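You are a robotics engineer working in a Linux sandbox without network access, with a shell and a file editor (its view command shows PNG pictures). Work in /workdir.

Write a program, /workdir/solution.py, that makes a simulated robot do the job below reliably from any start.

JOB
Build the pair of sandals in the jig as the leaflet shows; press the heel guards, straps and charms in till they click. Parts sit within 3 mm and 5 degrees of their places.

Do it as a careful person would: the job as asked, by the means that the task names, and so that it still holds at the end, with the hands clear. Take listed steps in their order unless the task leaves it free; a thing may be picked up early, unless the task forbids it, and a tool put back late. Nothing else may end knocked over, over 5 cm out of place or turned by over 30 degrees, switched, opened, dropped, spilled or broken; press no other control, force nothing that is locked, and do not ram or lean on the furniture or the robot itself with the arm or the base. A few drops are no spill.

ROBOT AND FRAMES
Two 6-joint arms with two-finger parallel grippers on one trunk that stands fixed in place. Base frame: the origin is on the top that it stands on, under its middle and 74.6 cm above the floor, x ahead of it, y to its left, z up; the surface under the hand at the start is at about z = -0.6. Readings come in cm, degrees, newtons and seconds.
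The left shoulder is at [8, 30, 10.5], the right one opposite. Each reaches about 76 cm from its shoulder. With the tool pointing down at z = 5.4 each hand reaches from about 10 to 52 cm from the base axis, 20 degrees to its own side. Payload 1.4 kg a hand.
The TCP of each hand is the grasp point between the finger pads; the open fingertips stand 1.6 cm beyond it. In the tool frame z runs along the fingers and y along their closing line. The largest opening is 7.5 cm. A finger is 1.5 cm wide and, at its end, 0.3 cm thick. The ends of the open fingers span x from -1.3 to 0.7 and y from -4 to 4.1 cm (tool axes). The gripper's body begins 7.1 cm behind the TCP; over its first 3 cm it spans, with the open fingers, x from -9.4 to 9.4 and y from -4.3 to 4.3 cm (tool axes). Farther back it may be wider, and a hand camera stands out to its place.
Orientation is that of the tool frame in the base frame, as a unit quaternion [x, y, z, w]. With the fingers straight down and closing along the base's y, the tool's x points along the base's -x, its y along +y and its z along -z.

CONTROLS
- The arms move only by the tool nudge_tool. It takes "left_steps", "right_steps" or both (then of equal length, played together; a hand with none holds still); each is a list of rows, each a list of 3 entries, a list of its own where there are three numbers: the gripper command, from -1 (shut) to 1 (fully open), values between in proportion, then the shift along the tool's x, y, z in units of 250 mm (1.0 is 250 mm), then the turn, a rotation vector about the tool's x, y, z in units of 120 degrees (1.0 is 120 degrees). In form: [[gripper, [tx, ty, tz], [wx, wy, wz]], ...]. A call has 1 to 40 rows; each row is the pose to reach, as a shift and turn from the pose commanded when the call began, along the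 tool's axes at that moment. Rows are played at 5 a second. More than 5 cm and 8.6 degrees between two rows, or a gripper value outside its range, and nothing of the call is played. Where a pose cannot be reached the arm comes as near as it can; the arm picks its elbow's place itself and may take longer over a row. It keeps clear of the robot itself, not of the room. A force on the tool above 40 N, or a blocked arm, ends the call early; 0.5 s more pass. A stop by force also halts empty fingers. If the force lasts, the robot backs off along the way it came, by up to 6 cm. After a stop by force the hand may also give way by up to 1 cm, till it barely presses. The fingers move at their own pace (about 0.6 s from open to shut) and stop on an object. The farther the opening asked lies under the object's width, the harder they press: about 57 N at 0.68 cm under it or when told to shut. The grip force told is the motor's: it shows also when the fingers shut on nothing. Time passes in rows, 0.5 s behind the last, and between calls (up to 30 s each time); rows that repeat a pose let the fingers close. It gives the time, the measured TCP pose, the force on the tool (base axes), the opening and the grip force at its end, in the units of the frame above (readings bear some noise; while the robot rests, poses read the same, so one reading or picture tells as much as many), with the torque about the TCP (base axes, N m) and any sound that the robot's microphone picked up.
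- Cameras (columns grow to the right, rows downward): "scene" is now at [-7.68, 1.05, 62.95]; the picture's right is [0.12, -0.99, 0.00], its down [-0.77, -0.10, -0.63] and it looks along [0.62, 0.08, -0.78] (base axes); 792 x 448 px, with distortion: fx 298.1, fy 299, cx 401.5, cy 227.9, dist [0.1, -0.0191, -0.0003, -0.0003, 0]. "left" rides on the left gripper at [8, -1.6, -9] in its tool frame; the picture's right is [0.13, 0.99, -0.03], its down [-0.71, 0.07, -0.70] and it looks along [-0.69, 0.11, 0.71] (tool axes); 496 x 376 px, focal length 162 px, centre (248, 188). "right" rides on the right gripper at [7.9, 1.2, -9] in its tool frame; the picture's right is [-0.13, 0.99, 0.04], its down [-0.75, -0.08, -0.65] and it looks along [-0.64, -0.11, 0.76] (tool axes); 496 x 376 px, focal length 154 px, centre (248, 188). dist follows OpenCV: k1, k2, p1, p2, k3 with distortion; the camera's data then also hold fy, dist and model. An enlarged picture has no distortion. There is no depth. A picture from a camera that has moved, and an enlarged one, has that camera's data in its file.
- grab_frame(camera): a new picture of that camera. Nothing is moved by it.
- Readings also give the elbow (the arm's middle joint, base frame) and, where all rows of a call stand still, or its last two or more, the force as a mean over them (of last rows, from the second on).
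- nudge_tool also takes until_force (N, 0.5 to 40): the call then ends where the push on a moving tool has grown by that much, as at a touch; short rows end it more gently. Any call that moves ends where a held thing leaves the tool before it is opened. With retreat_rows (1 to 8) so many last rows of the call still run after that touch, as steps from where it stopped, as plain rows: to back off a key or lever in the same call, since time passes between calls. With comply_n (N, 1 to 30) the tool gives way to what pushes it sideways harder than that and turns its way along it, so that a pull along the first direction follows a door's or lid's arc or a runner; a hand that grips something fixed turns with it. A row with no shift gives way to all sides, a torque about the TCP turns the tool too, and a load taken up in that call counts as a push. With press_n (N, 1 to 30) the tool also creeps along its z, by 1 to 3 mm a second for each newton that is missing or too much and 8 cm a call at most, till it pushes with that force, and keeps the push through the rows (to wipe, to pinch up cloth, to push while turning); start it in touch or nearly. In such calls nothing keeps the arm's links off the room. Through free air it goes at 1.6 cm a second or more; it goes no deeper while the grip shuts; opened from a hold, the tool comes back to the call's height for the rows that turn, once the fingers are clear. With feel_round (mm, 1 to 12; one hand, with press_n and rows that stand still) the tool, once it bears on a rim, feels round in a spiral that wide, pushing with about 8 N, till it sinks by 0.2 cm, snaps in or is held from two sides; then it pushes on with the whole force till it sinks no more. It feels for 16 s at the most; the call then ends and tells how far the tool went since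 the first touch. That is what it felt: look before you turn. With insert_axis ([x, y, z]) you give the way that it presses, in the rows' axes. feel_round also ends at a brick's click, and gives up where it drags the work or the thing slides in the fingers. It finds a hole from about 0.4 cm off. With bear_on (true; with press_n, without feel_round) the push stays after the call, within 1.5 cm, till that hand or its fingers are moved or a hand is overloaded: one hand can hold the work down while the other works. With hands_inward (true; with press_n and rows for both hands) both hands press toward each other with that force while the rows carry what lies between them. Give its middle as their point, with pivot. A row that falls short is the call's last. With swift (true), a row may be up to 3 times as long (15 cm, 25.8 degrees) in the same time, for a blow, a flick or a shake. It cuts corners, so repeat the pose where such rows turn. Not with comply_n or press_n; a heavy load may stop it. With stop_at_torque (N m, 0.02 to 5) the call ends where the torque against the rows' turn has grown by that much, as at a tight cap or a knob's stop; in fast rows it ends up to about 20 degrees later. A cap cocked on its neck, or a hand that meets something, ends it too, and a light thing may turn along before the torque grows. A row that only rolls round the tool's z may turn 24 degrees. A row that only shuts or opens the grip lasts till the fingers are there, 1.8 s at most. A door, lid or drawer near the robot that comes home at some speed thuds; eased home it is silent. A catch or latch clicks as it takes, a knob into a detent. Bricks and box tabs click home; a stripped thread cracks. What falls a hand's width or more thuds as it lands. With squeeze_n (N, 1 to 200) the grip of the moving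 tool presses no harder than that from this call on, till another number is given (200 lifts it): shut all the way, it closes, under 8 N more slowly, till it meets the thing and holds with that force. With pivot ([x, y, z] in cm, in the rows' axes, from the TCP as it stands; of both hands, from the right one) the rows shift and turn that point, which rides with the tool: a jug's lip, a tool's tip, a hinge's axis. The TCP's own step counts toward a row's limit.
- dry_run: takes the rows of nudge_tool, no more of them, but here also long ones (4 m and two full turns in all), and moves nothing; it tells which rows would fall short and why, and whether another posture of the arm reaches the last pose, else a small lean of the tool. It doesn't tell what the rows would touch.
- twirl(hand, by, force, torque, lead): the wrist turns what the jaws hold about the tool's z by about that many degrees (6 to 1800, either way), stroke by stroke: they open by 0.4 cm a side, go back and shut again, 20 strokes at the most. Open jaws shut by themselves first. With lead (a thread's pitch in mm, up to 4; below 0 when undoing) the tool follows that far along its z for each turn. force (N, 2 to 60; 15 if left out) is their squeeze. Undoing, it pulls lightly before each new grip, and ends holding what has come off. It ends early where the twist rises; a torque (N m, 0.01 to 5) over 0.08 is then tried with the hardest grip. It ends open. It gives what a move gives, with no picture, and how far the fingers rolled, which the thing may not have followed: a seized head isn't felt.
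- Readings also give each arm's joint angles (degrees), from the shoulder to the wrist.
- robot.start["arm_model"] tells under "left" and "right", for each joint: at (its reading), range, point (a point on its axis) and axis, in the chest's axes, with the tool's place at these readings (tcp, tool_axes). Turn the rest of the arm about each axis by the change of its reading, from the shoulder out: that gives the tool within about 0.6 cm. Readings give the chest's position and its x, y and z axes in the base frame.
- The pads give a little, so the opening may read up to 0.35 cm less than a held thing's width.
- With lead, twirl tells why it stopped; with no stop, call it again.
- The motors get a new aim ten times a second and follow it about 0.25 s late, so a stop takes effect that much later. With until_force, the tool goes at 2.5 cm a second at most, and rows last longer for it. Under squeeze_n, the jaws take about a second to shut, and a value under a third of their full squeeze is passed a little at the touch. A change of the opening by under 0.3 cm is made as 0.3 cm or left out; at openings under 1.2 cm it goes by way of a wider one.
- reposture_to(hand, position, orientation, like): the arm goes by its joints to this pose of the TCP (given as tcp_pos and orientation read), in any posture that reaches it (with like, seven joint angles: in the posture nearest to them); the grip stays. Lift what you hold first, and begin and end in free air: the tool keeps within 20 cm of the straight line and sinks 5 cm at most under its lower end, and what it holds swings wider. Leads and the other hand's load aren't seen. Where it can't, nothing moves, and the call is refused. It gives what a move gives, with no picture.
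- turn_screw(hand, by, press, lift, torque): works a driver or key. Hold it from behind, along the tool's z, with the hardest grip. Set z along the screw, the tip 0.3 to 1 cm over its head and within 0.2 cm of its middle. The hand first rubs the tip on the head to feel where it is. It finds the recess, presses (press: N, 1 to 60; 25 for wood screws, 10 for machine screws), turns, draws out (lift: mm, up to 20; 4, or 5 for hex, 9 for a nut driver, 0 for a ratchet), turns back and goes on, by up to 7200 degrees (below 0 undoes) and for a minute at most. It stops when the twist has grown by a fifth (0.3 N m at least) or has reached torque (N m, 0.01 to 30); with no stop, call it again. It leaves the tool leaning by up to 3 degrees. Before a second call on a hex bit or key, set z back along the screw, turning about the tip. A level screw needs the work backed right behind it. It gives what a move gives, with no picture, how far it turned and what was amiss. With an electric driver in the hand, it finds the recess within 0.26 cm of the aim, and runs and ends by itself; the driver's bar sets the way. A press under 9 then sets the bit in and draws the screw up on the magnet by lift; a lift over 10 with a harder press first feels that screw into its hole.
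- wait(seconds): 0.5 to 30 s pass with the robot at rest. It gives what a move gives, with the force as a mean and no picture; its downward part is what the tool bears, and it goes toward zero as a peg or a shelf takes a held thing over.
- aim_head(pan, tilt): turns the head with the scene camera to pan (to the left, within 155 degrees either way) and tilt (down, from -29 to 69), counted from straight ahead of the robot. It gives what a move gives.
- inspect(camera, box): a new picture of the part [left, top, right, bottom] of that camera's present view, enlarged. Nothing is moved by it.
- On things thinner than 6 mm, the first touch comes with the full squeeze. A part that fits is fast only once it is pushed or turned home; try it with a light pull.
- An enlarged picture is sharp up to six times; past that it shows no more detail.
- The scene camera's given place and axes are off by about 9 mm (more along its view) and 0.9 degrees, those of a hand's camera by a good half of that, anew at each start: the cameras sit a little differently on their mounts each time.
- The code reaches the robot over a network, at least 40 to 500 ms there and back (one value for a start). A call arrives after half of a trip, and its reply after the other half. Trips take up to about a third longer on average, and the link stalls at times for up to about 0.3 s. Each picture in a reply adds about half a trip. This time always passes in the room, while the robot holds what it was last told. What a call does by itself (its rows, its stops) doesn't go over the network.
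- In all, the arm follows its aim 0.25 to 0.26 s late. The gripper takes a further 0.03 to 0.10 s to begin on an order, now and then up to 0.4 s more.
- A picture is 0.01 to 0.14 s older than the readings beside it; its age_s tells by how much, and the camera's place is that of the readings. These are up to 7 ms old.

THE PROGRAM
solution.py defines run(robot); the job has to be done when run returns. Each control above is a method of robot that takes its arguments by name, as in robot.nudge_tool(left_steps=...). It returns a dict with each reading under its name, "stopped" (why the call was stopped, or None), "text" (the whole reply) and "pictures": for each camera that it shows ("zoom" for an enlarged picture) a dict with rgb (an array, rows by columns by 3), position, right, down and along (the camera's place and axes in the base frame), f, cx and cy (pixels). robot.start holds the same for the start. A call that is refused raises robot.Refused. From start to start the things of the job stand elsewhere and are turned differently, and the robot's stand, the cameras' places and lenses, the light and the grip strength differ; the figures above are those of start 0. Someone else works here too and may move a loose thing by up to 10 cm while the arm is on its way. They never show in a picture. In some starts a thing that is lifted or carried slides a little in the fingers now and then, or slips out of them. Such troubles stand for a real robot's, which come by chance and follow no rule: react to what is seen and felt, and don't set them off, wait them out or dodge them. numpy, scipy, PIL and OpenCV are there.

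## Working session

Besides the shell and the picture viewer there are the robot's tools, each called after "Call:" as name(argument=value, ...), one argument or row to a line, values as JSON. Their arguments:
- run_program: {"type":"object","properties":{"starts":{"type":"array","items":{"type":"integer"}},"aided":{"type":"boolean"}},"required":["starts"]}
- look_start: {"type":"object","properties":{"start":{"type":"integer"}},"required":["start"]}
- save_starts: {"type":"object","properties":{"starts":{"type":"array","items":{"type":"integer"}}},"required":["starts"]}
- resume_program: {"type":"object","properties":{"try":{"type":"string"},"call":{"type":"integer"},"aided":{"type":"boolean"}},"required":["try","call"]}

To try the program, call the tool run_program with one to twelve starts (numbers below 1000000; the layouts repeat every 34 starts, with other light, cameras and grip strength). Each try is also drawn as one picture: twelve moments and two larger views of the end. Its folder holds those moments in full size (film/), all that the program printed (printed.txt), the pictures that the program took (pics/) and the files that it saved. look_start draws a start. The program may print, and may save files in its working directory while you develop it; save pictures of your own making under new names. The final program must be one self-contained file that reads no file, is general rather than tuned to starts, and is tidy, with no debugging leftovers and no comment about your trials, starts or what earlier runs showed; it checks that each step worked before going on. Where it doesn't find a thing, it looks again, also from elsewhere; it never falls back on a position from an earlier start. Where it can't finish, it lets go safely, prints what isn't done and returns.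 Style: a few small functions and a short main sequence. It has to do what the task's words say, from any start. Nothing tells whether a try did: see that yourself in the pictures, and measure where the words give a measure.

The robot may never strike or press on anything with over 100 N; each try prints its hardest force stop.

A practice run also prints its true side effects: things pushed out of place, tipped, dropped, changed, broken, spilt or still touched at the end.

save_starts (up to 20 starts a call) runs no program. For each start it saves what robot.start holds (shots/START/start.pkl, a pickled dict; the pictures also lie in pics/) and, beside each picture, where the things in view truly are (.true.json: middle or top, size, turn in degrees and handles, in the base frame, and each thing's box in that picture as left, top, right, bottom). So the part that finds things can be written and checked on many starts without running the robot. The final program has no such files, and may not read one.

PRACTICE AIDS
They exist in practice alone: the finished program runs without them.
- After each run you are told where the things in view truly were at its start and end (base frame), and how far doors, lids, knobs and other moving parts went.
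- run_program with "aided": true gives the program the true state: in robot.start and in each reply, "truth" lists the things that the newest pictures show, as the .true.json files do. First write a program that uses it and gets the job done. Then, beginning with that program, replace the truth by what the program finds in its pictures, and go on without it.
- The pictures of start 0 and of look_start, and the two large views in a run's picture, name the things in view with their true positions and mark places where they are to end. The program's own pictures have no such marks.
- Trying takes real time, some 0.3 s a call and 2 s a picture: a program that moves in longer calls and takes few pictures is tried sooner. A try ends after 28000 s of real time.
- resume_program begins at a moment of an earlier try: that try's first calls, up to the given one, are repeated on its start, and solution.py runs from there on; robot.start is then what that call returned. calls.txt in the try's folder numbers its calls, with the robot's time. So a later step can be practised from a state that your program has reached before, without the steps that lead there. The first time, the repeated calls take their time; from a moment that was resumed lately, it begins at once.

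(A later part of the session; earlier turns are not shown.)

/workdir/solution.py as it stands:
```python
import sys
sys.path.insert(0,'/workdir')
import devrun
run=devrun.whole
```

Call:
run_program(
  starts=[601,602,603,604,605,606,607,608,609,610,611,617],
)

```text
start 601: the program ran to its end; ended at 3255 s after 1366 calls; force stops 0; side effects: none; picture: runs/071_start601/film.png
truly, at the start (base frame, cm): left-foot sandal sole middle [32.2, 58.0, 0.6], turned 70.0 degrees; round heel cushion middle [17.8, 27.1, 0.0], turned -86.0 degrees; square toe cushion middle [11.4, 23.4, 0.0], turned -175.0 degrees; left-foot footbed middle [29.3, 47.8, 0.0], turned -71.0 degrees; right-foot sandal sole middle [24.7, -23.6, 0.6], turned 112.0 degrees; round heel cushion middle [14.6, 6.9, 0.0], turned -176.0 degrees; square toe cushion middle [17.3, 12.0, 0.0], turned 166.0 degrees; right-foot footbed middle [36.7, -11.0, 0.0], turned 90.0 degrees; orange heel guard middle [19.4, 67.5, 0.7], turned -25.0 degrees; orange sandal strap middle [20.5, 38.4, 1.9], turned 45.0 degrees; yellow star charm middle [53.0, 23.4, 0.3], turned -80.0 degrees; white cloud charm middle [35.6, 43.2, 0.1], turned -144.0 degrees; teal heel guard middle [58.8, 16.1, 0.7], turned 135.0 degrees; teal sandal strap middle [30.5, 2.5, 1.9], turned 121.0 degrees; purple flower charm middle [18.1, 32.9, 0.3], turned -6.0 degrees; red heart charm middle [10.6, 7.7, 0.3], turned -111.0 degrees
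truly, at the end (base frame, cm): left-foot sandal sole middle [32.4, 25.6, 1.0], turned -86.0 degrees; left-foot footbed middle [32.6, 25.5, 2.0], turned -86.0 degrees; right-foot sandal sole middle [32.9, 15.5, 1.0], turned -87.0 degrees; right-foot footbed middle [33.1, 15.6, 2.0], turned -87.0 degrees; orange heel guard middle [25.3, 25.1, 2.6], turned -87.0 degrees; orange sandal strap middle [35.4, 25.7, 3.1], turned -86.0 degrees; yellow star charm middle [37.2, 25.8, 5.5], turned 130.0 degrees; blue ball charm middle [35.4, 25.7, 5.5], turned 119.0 degrees; white cloud charm middle [33.5, 25.6, 5.5], turned -86.0 degrees; teal heel guard middle [25.9, 15.2, 2.6], turned -87.0 degrees; teal sandal strap middle [35.9, 15.8, 3.1], turned -86.0 degrees; purple flower charm middle [37.9, 15.9, 5.5], turned -85.0 degrees; red heart charm middle [35.9, 15.8, 5.5], turned -86.0 degrees; green diamond charm middle [34.0, 15.6, 5.5], turned 93.0 degrees

start 602: the program ran to its end; ended at 3193 s after 1505 calls; force stops 0; side effects: none; picture: runs/071_start602/film.png
truly, at the start (base frame, cm): left-foot sandal sole middle [34.1, -18.0, 0.3], turned 58.0 degrees; round heel cushion middle [23.7, 15.3, -0.4], turned 44.0 degrees; square toe cushion middle [21.4, 22.4, -0.4], turned 122.0 degrees; left-foot footbed middle [27.3, 44.3, -0.3], turned 105.0 degrees; right-foot sandal sole middle [50.7, 48.0, 0.3], turned -130.0 degrees; round heel cushion middle [46.3, 0.3, -0.4], turned -57.0 degrees; square toe cushion middle [49.6, -9.1, -0.4], turned -22.0 degrees; right-foot footbed middle [31.7, -32.5, -0.3], turned -133.0 degrees; orange heel guard middle [28.1, -1.8, 0.3], turned -96.0 degrees; orange sandal strap middle [65.4, 7.5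, 1.5], turned 10.0 degrees; yellow star charm middle [35.8, 1.3, -0.1], turned -109.0 degrees; blue ball charm middle [37.6, 22.6, 0.3], turned -156.0 degrees; white cloud charm middle [40.2, 10.4, 0.2], turned 124.0 degrees; teal heel guard middle [26.8, 28.9, 0.3], turned -27.0 degrees; teal sandal strap middle [48.6, 36.0, 1.5], turned 167.0 degrees; purple flower charm middle [58.1, 4.4, -0.1], turned 92.0 degrees
truly, at the end (base frame, cm): left-foot sandal sole middle [42.3, 21.6, 0.7], turned -102.0 degrees; left-foot footbed middle [42.5, 21.6, 1.7], turned -102.0 degrees; right-foot sandal sole middle [40.1, 11.8, 0.7], turned -103.0 degrees; right-foot footbed middle [40.2, 11.8, 1.7], turned -103.0 degrees; orange heel guard middle [35.4, 23.0, 2.3], turned -101.0 degrees; orange sandal strap middle [45.3, 21.0, 2.8], turned -102.0 degrees; yellow star charm middle [47.2, 20.6, 5.2], turned -101.0 degrees; blue ball charm middle [45.3, 21.0, 5.2], turned 102.0 degrees; white cloud charm middle [43.5, 21.4, 5.2], turned -102.0 degrees; teal heel guard middle [33.3, 13.4, 2.3], turned -103.0 degrees; teal sandal strap middle [43.1, 11.2, 2.8], turned -103.0 degrees; purple flower charm middle [44.9, 10.7, 5.2], turned -173.0 degrees; red heart charm middle [43.1, 11.2, 5.2], turned -103.0 degrees; green diamond charm middle [41.2, 11.6, 5.2], turned -11.0 degrees

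start 603: the program ran to its end; ended at 2399 s after 1282 calls; force stops 0; side effects: none; picture: runs/071_start603/film.png
truly, at the start (base frame, cm): left-foot sandal sole middle [34.4, 56.4, 0.4], turned 82.0 degrees; round heel cushion middle [22.9, 5.7, -0.2], turned 115.0 degrees; square toe cushion middle [15.0, 6.5, -0.2], turned -147.0 degrees; left-foot footbed middle [16.2, -16.1, -0.2], turned -22.0 degrees; right-foot sandal sole middle [46.8, -30.7, 0.4], turned 115.0 degrees; round heel cushion middle [29.1, -3.6, -0.2], turned -55.0 degrees; square toe cushion middle [44.4, -11.5, -0.2], turned -99.0 degrees; right-foot footbed middle [42.7, 35.7, -0.2], turned -71.0 degrees; orange heel guard middle [36.2, -8.4, 0.5], turned 56.0 degrees; orange sandal strap middle [60.7, 4.6, 1.7], turned -34.0 degrees; yellow star charm middle [48.6, -12.9, 0.1], turned 147.0 degrees; blue ball charm middle [58.0, -3.8, 0.1], turned 26.0 degrees; white cloud charm middle [23.1, 12.8, -0.1], turned -152.0 degrees; teal heel guard middle [20.4, 21.1, 0.5], turned -152.0 degrees; teal sandal strap middle [27.4, 33.4, 1.7], turned -63.0 degrees; purple flower charm middle [50.4, 5.8, 0.0], turned 155.0 degrees
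truly, at the end (base frame, cm): left-foot sandal sole middle [34.4, 56.4, 0.4], turned 82.0 degrees; round heel cushion middle [22.9, 5.7, -0.2], turned 115.0 degrees; square toe cushion middle [15.0, 6.5, -0.2], turned -147.0 degrees; left-foot footbed middle [16.2, -16.1, -0.2], turned -22.0 degrees; right-foot sandal sole middle [46.8, -30.7, 0.4], turned 115.0 degrees; round heel cushion middle [29.1, -3.6, -0.2], turned -55.0 degrees; square toe cushion middle [44.4, -11.5, -0.2], turned -99.0 degrees; right-foot footbed middle [42.7, 35.7, -0.2], turned -71.0 degrees; orange heel guard middle [36.2, -8.4, 0.5], turned 56.0 degrees; orange sandal strap middle [60.7, 4.6, 1.7], turned -34.0 degrees; yellow star charm middle [48.6, -12.9, 0.1], turned 147.0 degrees; blue ball charm middle [19.9, 27.5, -2.2], turned -42.0 degrees; white cloud charm middle [23.1, 12.8, -0.1], turned -152.0 degrees; teal heel guard middle [20.2, 21.1, 0.4], turned -153.0 degrees; teal sandal strap middle [27.4, 33.4, 1.7], turned -63.0 degrees; purple flower charm middle [15.1, 59.8, 0.0], turned -142.0 degrees
Stopped: the blue ball charm is not in sight. Not fitted: left sole, right sole, left round cushion, left square cushion, right round cushion, right square cushion, left footbed, right footbed, orange heel guard, teal heel guard, orange strap, teal strap, white cloud charm, blue ball charm, yellow star charm, green diamond charm, red heart charm, purple flower charm.

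start 604: the program ran to its end; ended at 4105 s after 2394 calls; force stops 0; side effects: none; picture: runs/071_start604/film.png
truly, at the start (base frame, cm): left-foot sandal sole middle [28.8, 64.8, 0.6], turned 175.0 degrees; round heel cushion middle [41.3, 41.6, -0.1], turned 176.0 degrees; square toe cushion middle [51.4, 55.0, -0.1], turned -87.0 degrees; left-foot footbed middle [47.1, 47.0, 0.0], turned -95.0 degrees; right-foot sandal sole middle [34.1, -5.0, 0.6], turned 168.0 degrees; round heel cushion middle [18.7, -5.6, -0.1], turned -84.0 degrees; square toe cushion middle [14.7, 7.9, -0.1], turned -42.0 degrees; right-foot footbed middle [18.5, 31.4, 0.0], turned 17.0 degrees; orange sandal strap middle [51.1, 32.8, 1.8], turned 52.0 degrees; yellow star charm middle [62.4, 18.1, 0.2], turned 141.0 degrees; blue ball charm middle [28.4, 32.8, 0.2], turned 29.0 degrees; white cloud charm middle [28.2, -3.1, 0.1], turned 164.0 degrees; teal heel guard middle [45.7, -19.4, 0.6], turned 117.0 degrees; teal sandal strap middle [58.4, -8.8, 1.8], turned -120.0 degrees; purple flower charm middle [25.6, 18.3, 0.2], turned 136.0 degrees; red heart charm middle [36.2, 10.1, 0.6], turned 168.0 degrees
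truly, at the end (base frame, cm): left-foot sandal sole middle [40.3, 21.5, 1.0], turned -99.0 degrees; round heel cushion middle [35.0, 22.4, 1.1], turned 176.0 degrees; square toe cushion middle [41.9, 11.2, 1.1], turned -100.0 degrees; left-foot footbed middle [47.7, 30.4, 1.7], turned -127.0 degrees; right-foot sandal sole middle [38.7, 11.6, 1.0], turned -99.0 degrees; round heel cushion middle [33.4, 12.5, 1.1], turned -78.0 degrees; square toe cushion middle [43.5, 21.0, 1.1], turned -100.0 degrees; right-foot footbed middle [18.5, 31.4, 0.0], turned 17.0 degrees; orange heel guard middle [22.2, 43.1, 0.6], turned 110.0 degrees; orange sandal strap middle [51.1, 32.9, 1.8], turned 53.0 degrees; yellow star charm middle [31.7, 48.2, 0.2], turned 176.0 degrees; blue ball charm middle [28.4, 32.8, 0.2], turned 29.0 degrees; white cloud charm middle [28.2, -3.1, 0.1], turned 164.0 degrees; teal heel guard middle [45.7, -19.4, 0.6], turned 117.0 degrees; teal sandal strap middle [33.8, -21.7, 1.8], turned -99.0 degrees; purple flower charm middle [25.6, 18.3, 0.2], turned 136.0 degrees
Stopped: the left footbed is not in sight. Not fitted: left footbed, right footbed, orange heel guard, teal heel guard, orange strap, teal strap, white cloud charm, blue ball charm, yellow star charm, green diamond charm, red heart charm, purple flower charm.

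start 605: the program ran to its end; ended at 2847 s after 1205 calls; force stops 0; side effects: none; picture: runs/071_start605/film.png
truly, at the start (base frame, cm): left-foot sandal sole middle [27.7, -59.2, 0.7], turned 50.0 degrees; round heel cushion middle [26.1, -1.3, 0.1], turned -103.0 degrees; square toe cushion middle [21.9, -15.1, 0.1], turned 76.0 degrees; left-foot footbed middle [33.6, 25.5, 0.1], turned -139.0 degrees; right-foot sandal sole middle [10.3, 13.2, 0.7], turned 92.0 degrees; round heel cushion middle [17.7, -8.7, 0.1], turned -30.0 degrees; square toe cushion middle [55.6, -36.9, 0.1], turned 30.0 degrees; right-foot footbed middle [19.2, -37.2, 0.1], turned -140.0 degrees; orange heel guard middle [23.7, 5.3, 0.8], turned -164.0 degrees; orange sandal strap middle [45.2, -39.7, 2.0], turned -5.0 degrees; yellow star charm middle [33.4, -8.9, 0.6], turned 8.0 degrees; blue ball charm middle [61.7, -13.8, 0.4], turned -132.0 degrees; white cloud charm middle [34.7, -25.3, 0.2], turned 104.0 degrees; teal heel guard middle [53.0, -26.5, 0.8], turned -153.0 degrees; teal sandal strap middle [34.5, 12.1, 2.0], turned 171.0 degrees; purple flower charm middle [42.5, 5.5, 0.4], turned 112.0 degrees
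truly, at the end (base frame, cm): left-foot sandal sole middle [38.4, -6.4, 1.1], turned -83.0 degrees; left-foot footbed middle [38.7, -6.5, 2.1], turned -83.0 degrees; right-foot sandal sole middle [39.4, -16.4, 1.1], turned -84.0 degrees; right-foot footbed middle [39.7, -16.3, 2.1], turned -84.0 degrees; orange heel guard middle [31.5, -7.2, 2.7], turned -83.0 degrees; orange sandal strap middle [41.4, -6.0, 3.2], turned -84.0 degrees; yellow star charm middle [43.3, -5.8, 5.7], turned -12.0 degrees; blue ball charm middle [41.4, -6.0, 5.7], turned 100.0 degrees; white cloud charm middle [39.6, -6.2, 5.7], turned -82.0 degrees; teal heel guard middle [32.4, -17.1, 2.7], turned -85.0 degrees; teal sandal strap middle [42.4, -16.0, 3.2], turned -84.0 degrees; purple flower charm middle [44.3, -15.8, 5.7], turned 60.0 degrees; red heart charm middle [42.4, -16.0, 5.7], turned -84.0 degrees; green diamond charm middle [40.5, -16.2, 5.7], turned -83.0 degrees

start 606: the program ran to its end; ended at 3080 s after 1440 calls; force stops 0; side effects: none; picture: runs/071_start606/film.png
truly, at the start (base frame, cm): left-foot sandal sole middle [35.0, -39.5, 0.6], turned 154.0 degrees; round heel cushion middle [14.8, -7.0, 0.0], turned 140.0 degrees; square toe cushion middle [17.3, 5.0, 0.0], turned 72.0 degrees; left-foot footbed middle [54.8, -19.2, 0.0], turned 179.0 degrees; right-foot sandal sole middle [37.2, 37.5, 0.6], turned 26.0 degrees; round heel cushion middle [18.6, 20.9, 0.0], turned 161.0 degrees; square toe cushion middle [24.5, -5.0, 0.0], turned -165.0 degrees; right-foot footbed middle [22.9, 35.8, 0.0], turned -65.0 degrees; orange heel guard middle [60.3, 3.9, 0.7], turned 0.0 degrees; orange sandal strap middle [20.6, -22.6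, 1.9], turned 89.0 degrees; yellow star charm middle [60.2, -7.7, 0.3], turned 119.0 degrees; blue ball charm middle [56.7, 10.2, 0.3], turned -102.0 degrees; white cloud charm middle [36.6, 16.8, 0.5], turned 35.0 degrees; teal heel guard middle [11.8, 10.3, 0.7], turned 1.0 degrees; teal sandal strap middle [22.5, 45.5, 1.9], turned 157.0 degrees; purple flower charm middle [28.6, 30.1, 0.3], turned -3.0 degrees
truly, at the end (base frame, cm): left-foot sandal sole middle [35.0, 15.8, 1.0], turned -78.0 degrees; left-foot footbed middle [35.2, 15.7, 2.0], turned -78.0 degrees; right-foot sandal sole middle [37.1, 6.0, 1.0], turned -78.0 degrees; right-foot footbed middle [37.3, 6.0, 2.0], turned -78.0 degrees; orange heel guard middle [28.2, 14.3, 2.6], turned -78.0 degrees; orange sandal strap middle [38.0, 16.4, 3.1], turned -77.0 degrees; yellow star charm middle [39.8, 16.8, 5.5], turned 138.0 degrees; blue ball charm middle [38.0, 16.4, 5.5], turned 77.0 degrees; white cloud charm middle [36.2, 16.0, 5.5], turned -78.0 degrees; teal heel guard middle [30.3, 4.5, 2.6], turned -79.0 degrees; teal sandal strap middle [40.1, 6.6, 3.1], turned -78.0 degrees; purple flower charm middle [42.0, 7.1, 5.5], turned -6.0 degrees; red heart charm middle [40.1, 6.6, 5.5], turned -78.0 degrees; green diamond charm middle [38.2, 6.2, 5.5], turned 103.0 degrees; leaflet middle [54.2, 51.8, 12.8], turned -78.0 degrees

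start 607: the program ran to its end; ended at 3934 s after 1622 calls; force stops 0; side effects: none; picture: runs/071_start607/film.png
truly, at the start (base frame, cm): left-foot sandal sole middle [25.0, 20.7, 0.8], turned -38.0 degrees; round heel cushion middle [21.9, -6.2, 0.2], turned 41.0 degrees; square toe cushion middle [4.7, -12.1, 0.2], turned -62.0 degrees; left-foot footbed middle [39.8, 8.6, 0.2], turned -66.0 degrees; right-foot sandal sole middle [44.5, -60.4, 0.8], turned 69.0 degrees; round heel cushion middle [13.7, -13.3, 0.2], turned 83.0 degrees; square toe cushion middle [60.9, -28.5, 0.2], turned -87.0 degrees; right-foot footbed middle [42.6, -40.3, 0.2], turned -78.0 degrees; orange heel guard middle [17.7, 9.8, 0.9], turned -116.0 degrees; orange sandal strap middle [43.0, 20.1, 2.1], turned -158.0 degrees; yellow star charm middle [56.5, -36.5, 0.5], turned -86.0 degrees; blue ball charm middle [38.6, -23.6, 0.9], turned -120.0 degrees; white cloud charm middle [64.2, -18.3, 0.3], turned 47.0 degrees; teal heel guard middle [23.9, -32.9, 0.9], turned 101.0 degrees; teal sandal strap middle [18.0, -23.8, 2.1], turned 71.0 degrees; purple flower charm middle [48.0, -1.6, 0.5], turned 174.0 degrees
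truly, at the end (base frame, cm): left-foot sandal sole middle [36.7, -11.8, 1.2], turned -82.0 degrees; left-foot footbed middle [36.9, -11.8, 2.2], turned -82.0 degrees; right-foot sandal sole middle [38.2, -21.8, 1.2], turned -81.0 degrees; right-foot footbed middle [38.3, -21.8, 2.2], turned -81.0 degrees; orange heel guard middle [29.7, -12.8, 2.8], turned -82.0 degrees; orange sandal strap middle [39.7, -11.4, 3.3], turned -82.0 degrees; yellow star charm middle [41.6, -11.2, 5.8], turned -154.0 degrees; blue ball charm middle [39.7, -11.4, 5.8], turned 31.0 degrees; white cloud charm middle [37.9, -11.7, 5.8], turned -82.0 degrees; teal heel guard middle [31.2, -22.8, 2.8], turned -81.0 degrees; teal sandal strap middle [41.1, -21.3, 3.3], turned -82.0 degrees; purple flower charm middle [43.0, -21.0, 5.8], turned 62.0 degrees; red heart charm middle [41.1, -21.3, 5.8], turned -81.0 degrees; green diamond charm middle [39.3, -21.6, 5.8], turned -172.0 degrees

start 608: the program ran to its end; ended at 2383 s after 1080 calls; force stops 0; side effects: none; picture: runs/071_start608/film.png
truly, at the start (base frame, cm): left-foot sandal sole middle [33.4, -27.0, 1.0], turned -83.0 degrees; round heel cushion middle [19.1, 18.9, 0.4], turned -29.0 degrees; square toe cushion middle [20.8, 36.3, 0.4], turned -130.0 degrees; left-foot footbed middle [47.6, 46.7, 0.4], turned 77.0 degrees; right-foot sandal sole middle [40.9, 61.9, 1.0], turned -134.0 degrees; round heel cushion middle [28.5, 1.2, 0.4], turned -16.0 degrees; square toe cushion middle [13.9, 26.2, 0.4], turned 72.0 degrees; right-foot footbed middle [45.5, -14.0, 0.4], turned 74.0 degrees; orange heel guard middle [14.5, 45.7, 1.0], turned -97.0 degrees; orange sandal strap middle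 [52.1, 34.0, 2.3], turned -68.0 degrees; yellow star charm middle [60.2, 5.2, 0.7], turned -23.0 degrees; blue ball charm middle [25.9, 22.8, 0.7], turned -54.0 degrees; white cloud charm middle [60.4, 11.2, 0.5], turned 154.0 degrees; teal heel guard middle [62.6, 23.1, 1.0], turned -89.0 degrees; teal sandal strap middle [28.0, -15.0, 2.3], turned -106.0 degrees; purple flower charm middle [29.2, 33.9, 0.7], turned 133.0 degrees
truly, at the end (base frame, cm): left-foot sandal sole middle [40.2, 23.5, 1.4], turned -101.0 degrees; left-foot footbed middle [40.4, 23.5, 2.4], turned -101.0 degrees; right-foot sandal sole middle [38.5, 13.6, 1.4], turned -101.0 degrees; right-foot footbed middle [38.7, 13.6, 2.4], turned -101.0 degrees; orange heel guard middle [33.3, 24.8, 3.0], turned -100.0 degrees; orange sandal strap middle [43.2, 22.9, 3.5], turned -101.0 degrees; yellow star charm middle [45.1, 22.6, 5.9], turned -29.0 degrees; blue ball charm middle [43.2, 22.9, 5.9], turned -146.0 degrees; white cloud charm middle [41.4, 23.3, 5.9], turned -101.0 degrees; teal heel guard middle [31.6, 14.9, 3.0], turned -100.0 degrees; teal sandal strap middle [41.5, 13.0, 3.5], turned -102.0 degrees; purple flower charm middle [43.3, 12.6, 5.9], turned -174.0 degrees; red heart charm middle [41.4, 13.0, 5.9], turned -102.0 degrees; green diamond charm middle [39.6, 13.4, 5.9], turned -102.0 degrees

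start 609: the program ran to its end; ended at 2078 s after 1015 calls; force stops 0; side effects: none; picture: runs/071_start609/film.png
truly, at the start (base frame, cm): left-foot sandal sole middle [26.9, -40.5, 1.0], turned -32.0 degrees; round heel cushion middle [45.8, 22.0, 0.3], turned -48.0 degrees; square toe cushion middle [20.9, 34.0, 0.3], turned 131.0 degrees; left-foot footbed middle [16.3, 10.8, 0.4], turned 110.0 degrees; right-foot sandal sole middle [21.8, 47.4, 1.0], turned -135.0 degrees; round heel cushion middle [14.2, -11.7, 0.3], turned 66.0 degrees; square toe cushion middle [18.0, -3.1, 0.3], turned -174.0 degrees; right-foot footbed middle [32.9, -14.8, 0.4], turned 39.0 degrees; orange heel guard middle [53.6, -16.3, 1.0], turned -81.0 degrees; orange sandal strap middle [39.7, -27.1, 2.2], turned -110.0 degrees; yellow star charm middle [38.8, 1.2, 1.0], turned 167.0 degrees; blue ball charm middle [22.2, -4.5, 0.6], turned -20.0 degrees; white cloud charm middle [45.9, 26.3, 0.5], turned 17.0 degrees; teal heel guard middle [27.8, 21.7, 1.0], turned 161.0 degrees; teal sandal strap middle [37.5, 30.3, 2.2], turned 103.0 degrees; purple flower charm middle [19.6, 13.9, 1.5], turned 136.0 degrees
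truly, at the end (base frame, cm): left-foot sandal sole middle [38.7, 9.3, 1.4], turned -93.0 degrees; round heel cushion middle [33.3, 9.5, 1.5], turned -48.0 degrees; left-foot footbed middle [38.7, 9.2, 2.4], turned -93.0 degrees; right-foot sandal sole middle [38.2, -0.8, 1.4], turned -93.0 degrees; right-foot footbed middle [38.4, -0.8, 2.4], turned -93.0 degrees; orange heel guard middle [31.6, 9.6, 3.0], turned -93.0 degrees; orange sandal strap middle [41.7, 9.1, 3.5], turned -93.0 degrees; yellow star charm middle [43.6, 9.1, 5.9], turned -21.0 degrees; blue ball charm middle [41.7, 9.1, 5.9], turned -45.0 degrees; white cloud charm middle [39.8, 9.2, 5.9], turned -94.0 degrees; teal heel guard middle [31.2, -0.4, 3.0], turned -91.0 degrees; teal sandal strap middle [41.2, -0.9, 3.5], turned -93.0 degrees; purple flower charm middle [43.2, -1.0, 5.9], turned -19.0 degrees; red heart charm middle [41.2, -0.9, 5.9], turned -94.0 degrees; green diamond charm middle [39.3, -0.8, 5.9], turned 178.0 degrees

start 610: the program ran to its end; ended at 2686 s after 1133 calls; force stops 0; side effects: none; picture: runs/071_start610/film.png
truly, at the start (base frame, cm): left-foot sandal sole middle [50.4, 62.1, 1.1], turned 0.0 degrees; round heel cushion middle [25.9, 7.9, 0.4], turned 149.0 degrees; square toe cushion middle [29.7, 27.6, 0.4], turned -81.0 degrees; left-foot footbed middle [38.9, -9.9, 0.5], turned 111.0 degrees; right-foot sandal sole middle [26.8, -20.2, 1.1], turned -88.0 degrees; round heel cushion middle [17.5, 24.8, 0.4], turned -87.0 degrees; square toe cushion middle [53.4, -3.2, 0.4], turned -174.0 degrees; right-foot footbed middle [25.2, 43.4, 0.5], turned 23.0 degrees; orange heel guard middle [13.8, 15.5, 1.1], turned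 141.0 degrees; orange sandal strap middle [63.7, 18.1, 2.3], turned 143.0 degrees; yellow star charm middle [65.3, 7.3, 0.7], turned 20.0 degrees; blue ball charm middle [53.9, 36.1, 0.7], turned 32.0 degrees; white cloud charm middle [42.0, 3.1, 0.6], turned -123.0 degrees; teal heel guard middle [38.9, 41.7, 1.1], turned -130.0 degrees; teal sandal strap middle [14.1, -5.0, 2.3], turned -82.0 degrees; purple flower charm middle [54.9, -3.7, 1.5], turned 51.0 degrees
truly, at the end (base frame, cm): left-foot sandal sole middle [41.2, 22.6, 1.5], turned -101.0 degrees; square toe cushion middle [42.2, 12.1, 1.6], turned -101.0 degrees; left-foot footbed middle [41.3, 22.5, 2.5], turned -101.0 degrees; right-foot sandal sole middle [39.1, 12.7, 1.5], turned -102.0 degrees; square toe cushion middle [44.4, 21.9, 1.6], turned 79.0 degrees; right-foot footbed middle [39.2, 12.7, 2.5], turned -102.0 degrees; orange heel guard middle [34.3, 24.0, 3.0], turned -101.0 degrees; orange sandal strap middle [44.1, 22.0, 3.5], turned -101.0 degrees; yellow star charm middle [46.0, 21.7, 6.0], turned -29.0 degrees; blue ball charm middle [44.1, 22.0, 6.0], turned 98.0 degrees; white cloud charm middle [42.3, 22.3, 6.0], turned -101.0 degrees; teal heel guard middle [32.2, 14.2, 3.0], turned -102.0 degrees; teal sandal strap middle [42.0, 12.1, 3.5], turned -103.0 degrees; purple flower charm middle [43.9, 11.7, 6.0], turned -31.0 degrees; red heart charm middle [42.0, 12.1, 6.0], turned -101.0 degrees; green diamond charm middle [40.2, 12.5, 6.0], turned 77.0 degrees

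start 611: the program ran to its end; ended at 2855 s after 1337 calls; force stops 0; side effects: none; picture: runs/071_start611/film.png
truly, at the start (base frame, cm): left-foot sandal sole middle [25.7, 40.0, 1.0], turned 119.0 degrees; round heel cushion middle [36.5, -18.3, 0.3], turned -53.0 degrees; square toe cushion middle [19.9, -8.9, 0.3], turned 162.0 degrees; left-foot footbed middle [35.1, 18.2, 0.4], turned -28.0 degrees; right-foot sandal sole middle [14.9, -46.3, 1.0], turned 141.0 degrees; round heel cushion middle [22.6, -23.2, 0.3], turned -158.0 degrees; square toe cushion middle [44.1, 21.9, 0.3], turned -82.0 degrees; right-foot footbed middle [49.3, -23.8, 0.4], turned 34.0 degrees; orange heel guard middle [14.3, 2.5, 1.0], turned 126.0 degrees; orange sandal strap middle [65.0, -10.0, 2.3], turned 45.0 degrees; yellow star charm middle [57.9, 4.2, 0.7], turned 116.0 degrees; blue ball charm middle [54.2, 17.0, 0.7], turned 87.0 degrees; white cloud charm middle [57.9, -8.7, 0.5], turned -151.0 degrees; teal heel guard middle [12.1, -13.6, 1.0], turned 104.0 degrees; teal sandal strap middle [49.8, 31.1, 2.3], turned 131.0 degrees; purple flower charm middle [53.3, 11.6, 0.7], turned 50.0 degrees
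truly, at the end (base frame, cm): left-foot sandal sole middle [38.1, 2.4, 1.4], turned -98.0 degrees; left-foot footbed middle [38.3, 2.3, 2.4], turned -99.0 degrees; right-foot sandal sole middle [36.7, -7.5, 1.4], turned -98.0 degrees; square toe cushion middle [41.3, 1.9, 1.5], turned -98.0 degrees; right-foot footbed middle [36.9, -7.5, 2.4], turned -99.0 degrees; orange heel guard middle [31.2, 3.4, 3.0], turned -97.0 degrees; orange sandal strap middle [41.1, 1.9, 3.5], turned -97.0 degrees; yellow star charm middle [43.0, 1.7, 5.9], turned 47.0 degrees; blue ball charm middle [41.1, 1.9, 5.9], turned -38.0 degrees; white cloud charm middle [39.3, 2.2, 5.9], turned -99.0 degrees; teal heel guard middle [29.7, -6.5, 3.0], turned -98.0 degrees; teal sandal strap middle [39.7, -7.9, 3.5], turned -99.0 degrees; purple flower charm middle [41.6, -8.2, 5.9], turned -24.0 degrees; red heart charm middle [39.7, -7.9, 5.9], turned -98.0 degrees; green diamond charm middle [37.8, -7.6, 5.9], turned 171.0 degrees

start 617: the program ran to its end; ended at 2904 s after 1334 calls; force stops 0; side effects: none; picture: runs/071_start617/film.png
truly, at the start (base frame, cm): left-foot sandal sole middle [16.7, 15.5, 0.9], turned 87.0 degrees; round heel cushion middle [64.6, -34.7, 0.3], turned 146.0 degrees; square toe cushion middle [40.1, 5.8, 0.3], turned -141.0 degrees; left-foot footbed middle [15.1, 1.3, 0.3], turned 70.0 degrees; right-foot sandal sole middle [58.6, -61.6, 0.9], turned 164.0 degrees; round heel cushion middle [69.0, -18.3, 0.3], turned 61.0 degrees; square toe cushion middle [34.6, 11.0, 0.3], turned -9.0 degrees; right-foot footbed middle [23.8, -35.3, 0.3], turned -159.0 degrees; orange heel guard middle [18.9, -19.2, 0.9], turned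 96.0 degrees; orange sandal strap middle [31.5, 1.3, 2.2], turned 1.0 degrees; yellow star charm middle [27.1, -37.4, 1.5], turned -27.0 degrees; blue ball charm middle [49.0, 1.5, 0.6], turned 64.0 degrees; white cloud charm middle [23.4, -25.4, 0.4], turned 72.0 degrees; teal heel guard middle [23.6, -6.2, 0.9], turned 174.0 degrees; teal sandal strap middle [54.1, -35.0, 2.2], turned -127.0 degrees; purple flower charm middle [67.1, -21.6, 0.6], turned 95.0 degrees
truly, at the end (base frame, cm): left-foot sandal sole middle [40.3, -13.7, 1.3], turned -79.0 degrees; square toe cushion middle [43.6, -13.1, 1.5], turned -78.0 degrees; left-foot footbed middle [40.5, -13.6, 2.3], turned -79.0 degrees; right-foot sandal sole middle [42.3, -23.7, 1.3], turned -80.0 degrees; square toe cushion middle [45.5, -23.1, 1.5], turned -81.0 degrees; right-foot footbed middle [42.5, -23.6, 2.3], turned -80.0 degrees; orange heel guard middle [33.4, -15.1, 2.9], turned -80.0 degrees; orange sandal strap middle [43.3, -13.1, 3.4], turned -79.0 degrees; yellow star charm middle [45.1, -12.8, 5.8], turned 64.0 degrees; blue ball charm middle [43.3, -13.1, 5.8], turned 170.0 degrees; white cloud charm middle [41.5, -13.5, 5.8], turned -80.0 degrees; teal heel guard middle [35.3, -24.8, 2.9], turned -80.0 degrees; teal sandal strap middle [45.2, -23.1, 3.4], turned -81.0 degrees; purple flower charm middle [47.1, -22.8, 5.8], turned -8.0 degrees; red heart charm middle [45.2, -23.1, 5.8], turned -81.0 degrees; green diamond charm middle [43.4, -23.4, 5.8], turned -81.0 degrees
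```

```bash
cd /workdir && cp solution_066.py solution.py && ./R 071 | cut -c1-420; ls | head -100 | tr '\n' ' '
```

```text
601 1366 O|bbal llll|ysta a|tgua a|||||||lfoo D.<drop@433>lm|rfoo D<drop@462>lm|ogua aaD.mm|lfoo m|tgua aD...<entry@623>|rfoo m|tgua D...<entry@683>l|rfoo m|tgua D...<entry@747>l6|rfoo m|tgua aaD.mmF|rfoo m|tgua a<drop@895>lmm<seat@919>D.mmF|rfoo m|tgua aaD.mm|rfoo m||tstr <gone@1098>lD..mm|wclo a.D...m|bbal D...m||||
602 1505 O|bbal a|wclo a|pflo a<moved@165><gone@174>la|ostr a||||||||rfoo D..mmm|ogua aaD.mmF|lfoo m|ogua aaD.mm|lfoo m||rfoo m||tstr D....mm|wclo aa<moved@871>aa...D.m||||rhea aaaaaa<moved@1162>aaa<moved@1206>aa<moved@1236>a<miss@1255>a<way@1270>aa<miss@1318>aaaaD...m<miss@1450>D.m|
603 1282 O|gdia S|pflo a<moved@145><gone@153>l|gdia a|pflo a|bbal a<gone@236>llll<gone@298>l32<unseen@381>l<gone@393>l35<unseen@530>l<gone@542>l35<unseen@681>l<gone@693>l35<unseen@830>l<gone@842>l35<unseen@980>l<gone@992>l35<unseen@1129>l<gone@1141>l35<unseen@1281> GAVE@1282 
604 2394 O|rhea a|gdia a|tstr a|ysta a|||||rrou D<drop@344>lD.m||lfoo D<drop@420>l72<unseen@682>l36<unseen@813>l36<unseen@944>l36<unseen@1076>l36<unseen@1207>l36<unseen@1339>l36<unseen@1470>l36<unseen@1601>l36<unseen@1733>l36<unseen@1865>l36<unseen@1997>l36<unseen@2129>l36<unseen@2261>l36<unseen@2393> GAVE@2394 
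605 1205 O|rfoo l7|ysta a|bbal a|lsol aD<drop@234>lD.m|||||||||lfoo mm|tgua aaD...<entry@636>l|rfoo m||rfoo m|ostr D....mm||wclo a<drop@824>l8aa...aD...m||ysta aD...m|||pflo D.....m
606 1440 O|wclo a|bbal a<gone@181>l36<unseen@321>l34|ogua a||||||||rfoo D<drop@702>lD..mmm<seat@765>D.m|ogua aD.mmF|lfoo m|ogua aaD..mm|lfoo mm||rfoo m|||wclo a...D.m||||rhea a<moved@1307>a<moved@1319>aaD....m|
607 1622 O|rhea <gone@132>l|bbal a|rhea a<moved@165>a|pflo a|rsqu a<moved@222>a|wclo a<moved@258>a||rsol aaaD.m|||||lfoo D..m<seat@567>mm<seat@587>D.m||ogua aD..<sit@722>l6|lfoo mm|ogua a<sit@790>l6aaaD...<entry@954>|lfoo m|ogua D.mmF|lfoo m|ogua aaD.mm|lfoo m|tgua aaD.mm|rfoo mm|ostr <gone@1206>laD.mm||wclo aaa...D.m||ysta D..<low star charm the orange strap has left its place@1479>|lsol m<nohand@1483>m<nohand@1486>
608 1080 O|tgua a<moved@131>|wclo a<moved@135>a<moved@156>a|tgua a|ysta a|lsol D<moved@248>aD.m||lrou D<drop@336>lm|||||rfoo aD<drop@528>lD<miss@542>mmm|ogua aD.mmF|lfoo m|ogua aaD.mm|lfoo m||rfoo m|||wclo a.D..m|||||
609 1015 O|rhea a|ysta a|||||||pflo a|||ogua aaD.mm|lfoo m|tgua aaD.mmF|rfoo m|tgua aaD.mm|rfoo m|ostr D...mm||wclo aa.D..........m|bbal D....m||gdia D....m||
610 1133 O|bbal a|pflo a<moved@141>a|ostr a|ysta a||||||rsqu D....mm||||lfoo m||rfoo mm|||wclo aaaa<miss@783>aaa.D.m||||rhea aa.a...D...m|
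611 1337 O|pflo a|bbal a|ysta a|wclo a<moved@210>a<miss@234>Sa<miss@266>a|ostr a<sit@305>|||lrou D.mmm<seat@445>m||||||ogua aaD..mmF|lfoo m|ogua aaD.mm|lfoo m|tgua aaD.mmF|rfoo m|tgua aaaD.mm|rfoo m|ostr D...mm||wclo aa.aD..m|||||
617 1334 O|rhea a|bbal a|lrou S|gdia a|pflo a|rrou SSSa||rsol Sa<drop@368>laD.m||||||ysta a|rfoo D<drop@605>lD<drop@622>lD<drop@639>lD.m|ogua aaD.mmF|lfoo m|ogua aaD.mm|lfoo m|tgua aD.mmmF|rfoo mm|tgua aaaD.mm|rfoo m|||wclo aaD.m|||gdia D....m||
B K L NOTES.md R S __pycache__ build.sh bundle.py calibs.pkl charmposes.pkl ckmap.py dev.py dev_solution.py devrun.py e.py e1.py e2.py e3.py ed.py guardposes.pkl jigfit.pkl jigfit2.pkl kin.py layouts lib.py mem.txt models.py mont.py o1 o2 old old_collect.py outlines.pkl pics pics.py runs sandals.py shots snaps.py solution.py solution_061.py solution_066.py src src_048 src_049 src_050 src_052 src_053 src_056 src_058 src_059 src_060 src_060b src_061 src_062 src_063 src_064 src_066 src_071 stack.py start0 sub.py t1.py t10.py t100.py t101.py t102.py t103.py t104.py t105.py t106.py t107.py t108.py t109.py t11.py t110.py t111.py t112.py t113.py t114.py t115.py t116.py t117.py t118.py t119.py t12.py t120.py t121.py t122.py t13.py t14.py t15.py t16.py t17.py t18.py t19.py t2.py t20.py t21.py 
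```

```bash
cd /workdir && W=170 ./L 071_start603 "SLANT\|travelled\|refit" | awk '$1>205&&$1<300' | head -70; cat src/9_*.py | wc
```

```text
207 rec purple flower .78 [-.02 -.05 -.1 -.28 -1.97 -.18] tilt 45.01 low -.1 
207 == blue ball real 303 cpu 33
207 aside blue ball right 13.9 None [15.91 -19.57] tilt .0 .0 tool 42.0 42.0 pad [.14 1.4] w 1.56 2.66
216 felt -.34 
220 gripped blue ball width 1.44 of 1.56 force 46.6 [-.11 -.09 -.03 -.02 -.03 .14]
222 put blue ball None 3.12 lean 2.0 grasp off [.06 .02 .19 -.63 -.49 2.65]
231 rec blue ball -.0 [-.62 -1.98 .23 -4.71 -1.95 2.59] tilt 5.1 low .22 
234 rec blue ball -.0 [-1.14 .19 .08 -69.03 -164.04 -.28] tilt 177.96 low -.15 
236 rec blue ball -.0 [.56 1.03 .04 73.11 158.36 3.74] tilt 173.94 low -.24 
236 TROUBLE blue ball the blue ball is not where it was seen
238 look_over [15.91 -19.57 .] ['blue ball']
240 look_over [. . .] ['blue ball']
242 look_over [-25.63 -26.5 .66] ['blue ball']
245 look_over [53.88 -17.69 .27] ['blue ball']
294 rec blue ball .03 [-2.37 -.55 -.06 177.65 19.09 3.8] tilt 2.86 low .03 
296 rec blue ball .13 [-1.58 -1.1 -.42 -51.18 145.68 56.67] tilt 43.21 low -.26 
298 rec blue ball .08 [-2.58 -.44 -.49 -69.98 142.75 62.89] tilt 44.2 low -.33 
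298 TROUBLE blue ball the blue ball is not where it was seen
    668    4480   34786
```

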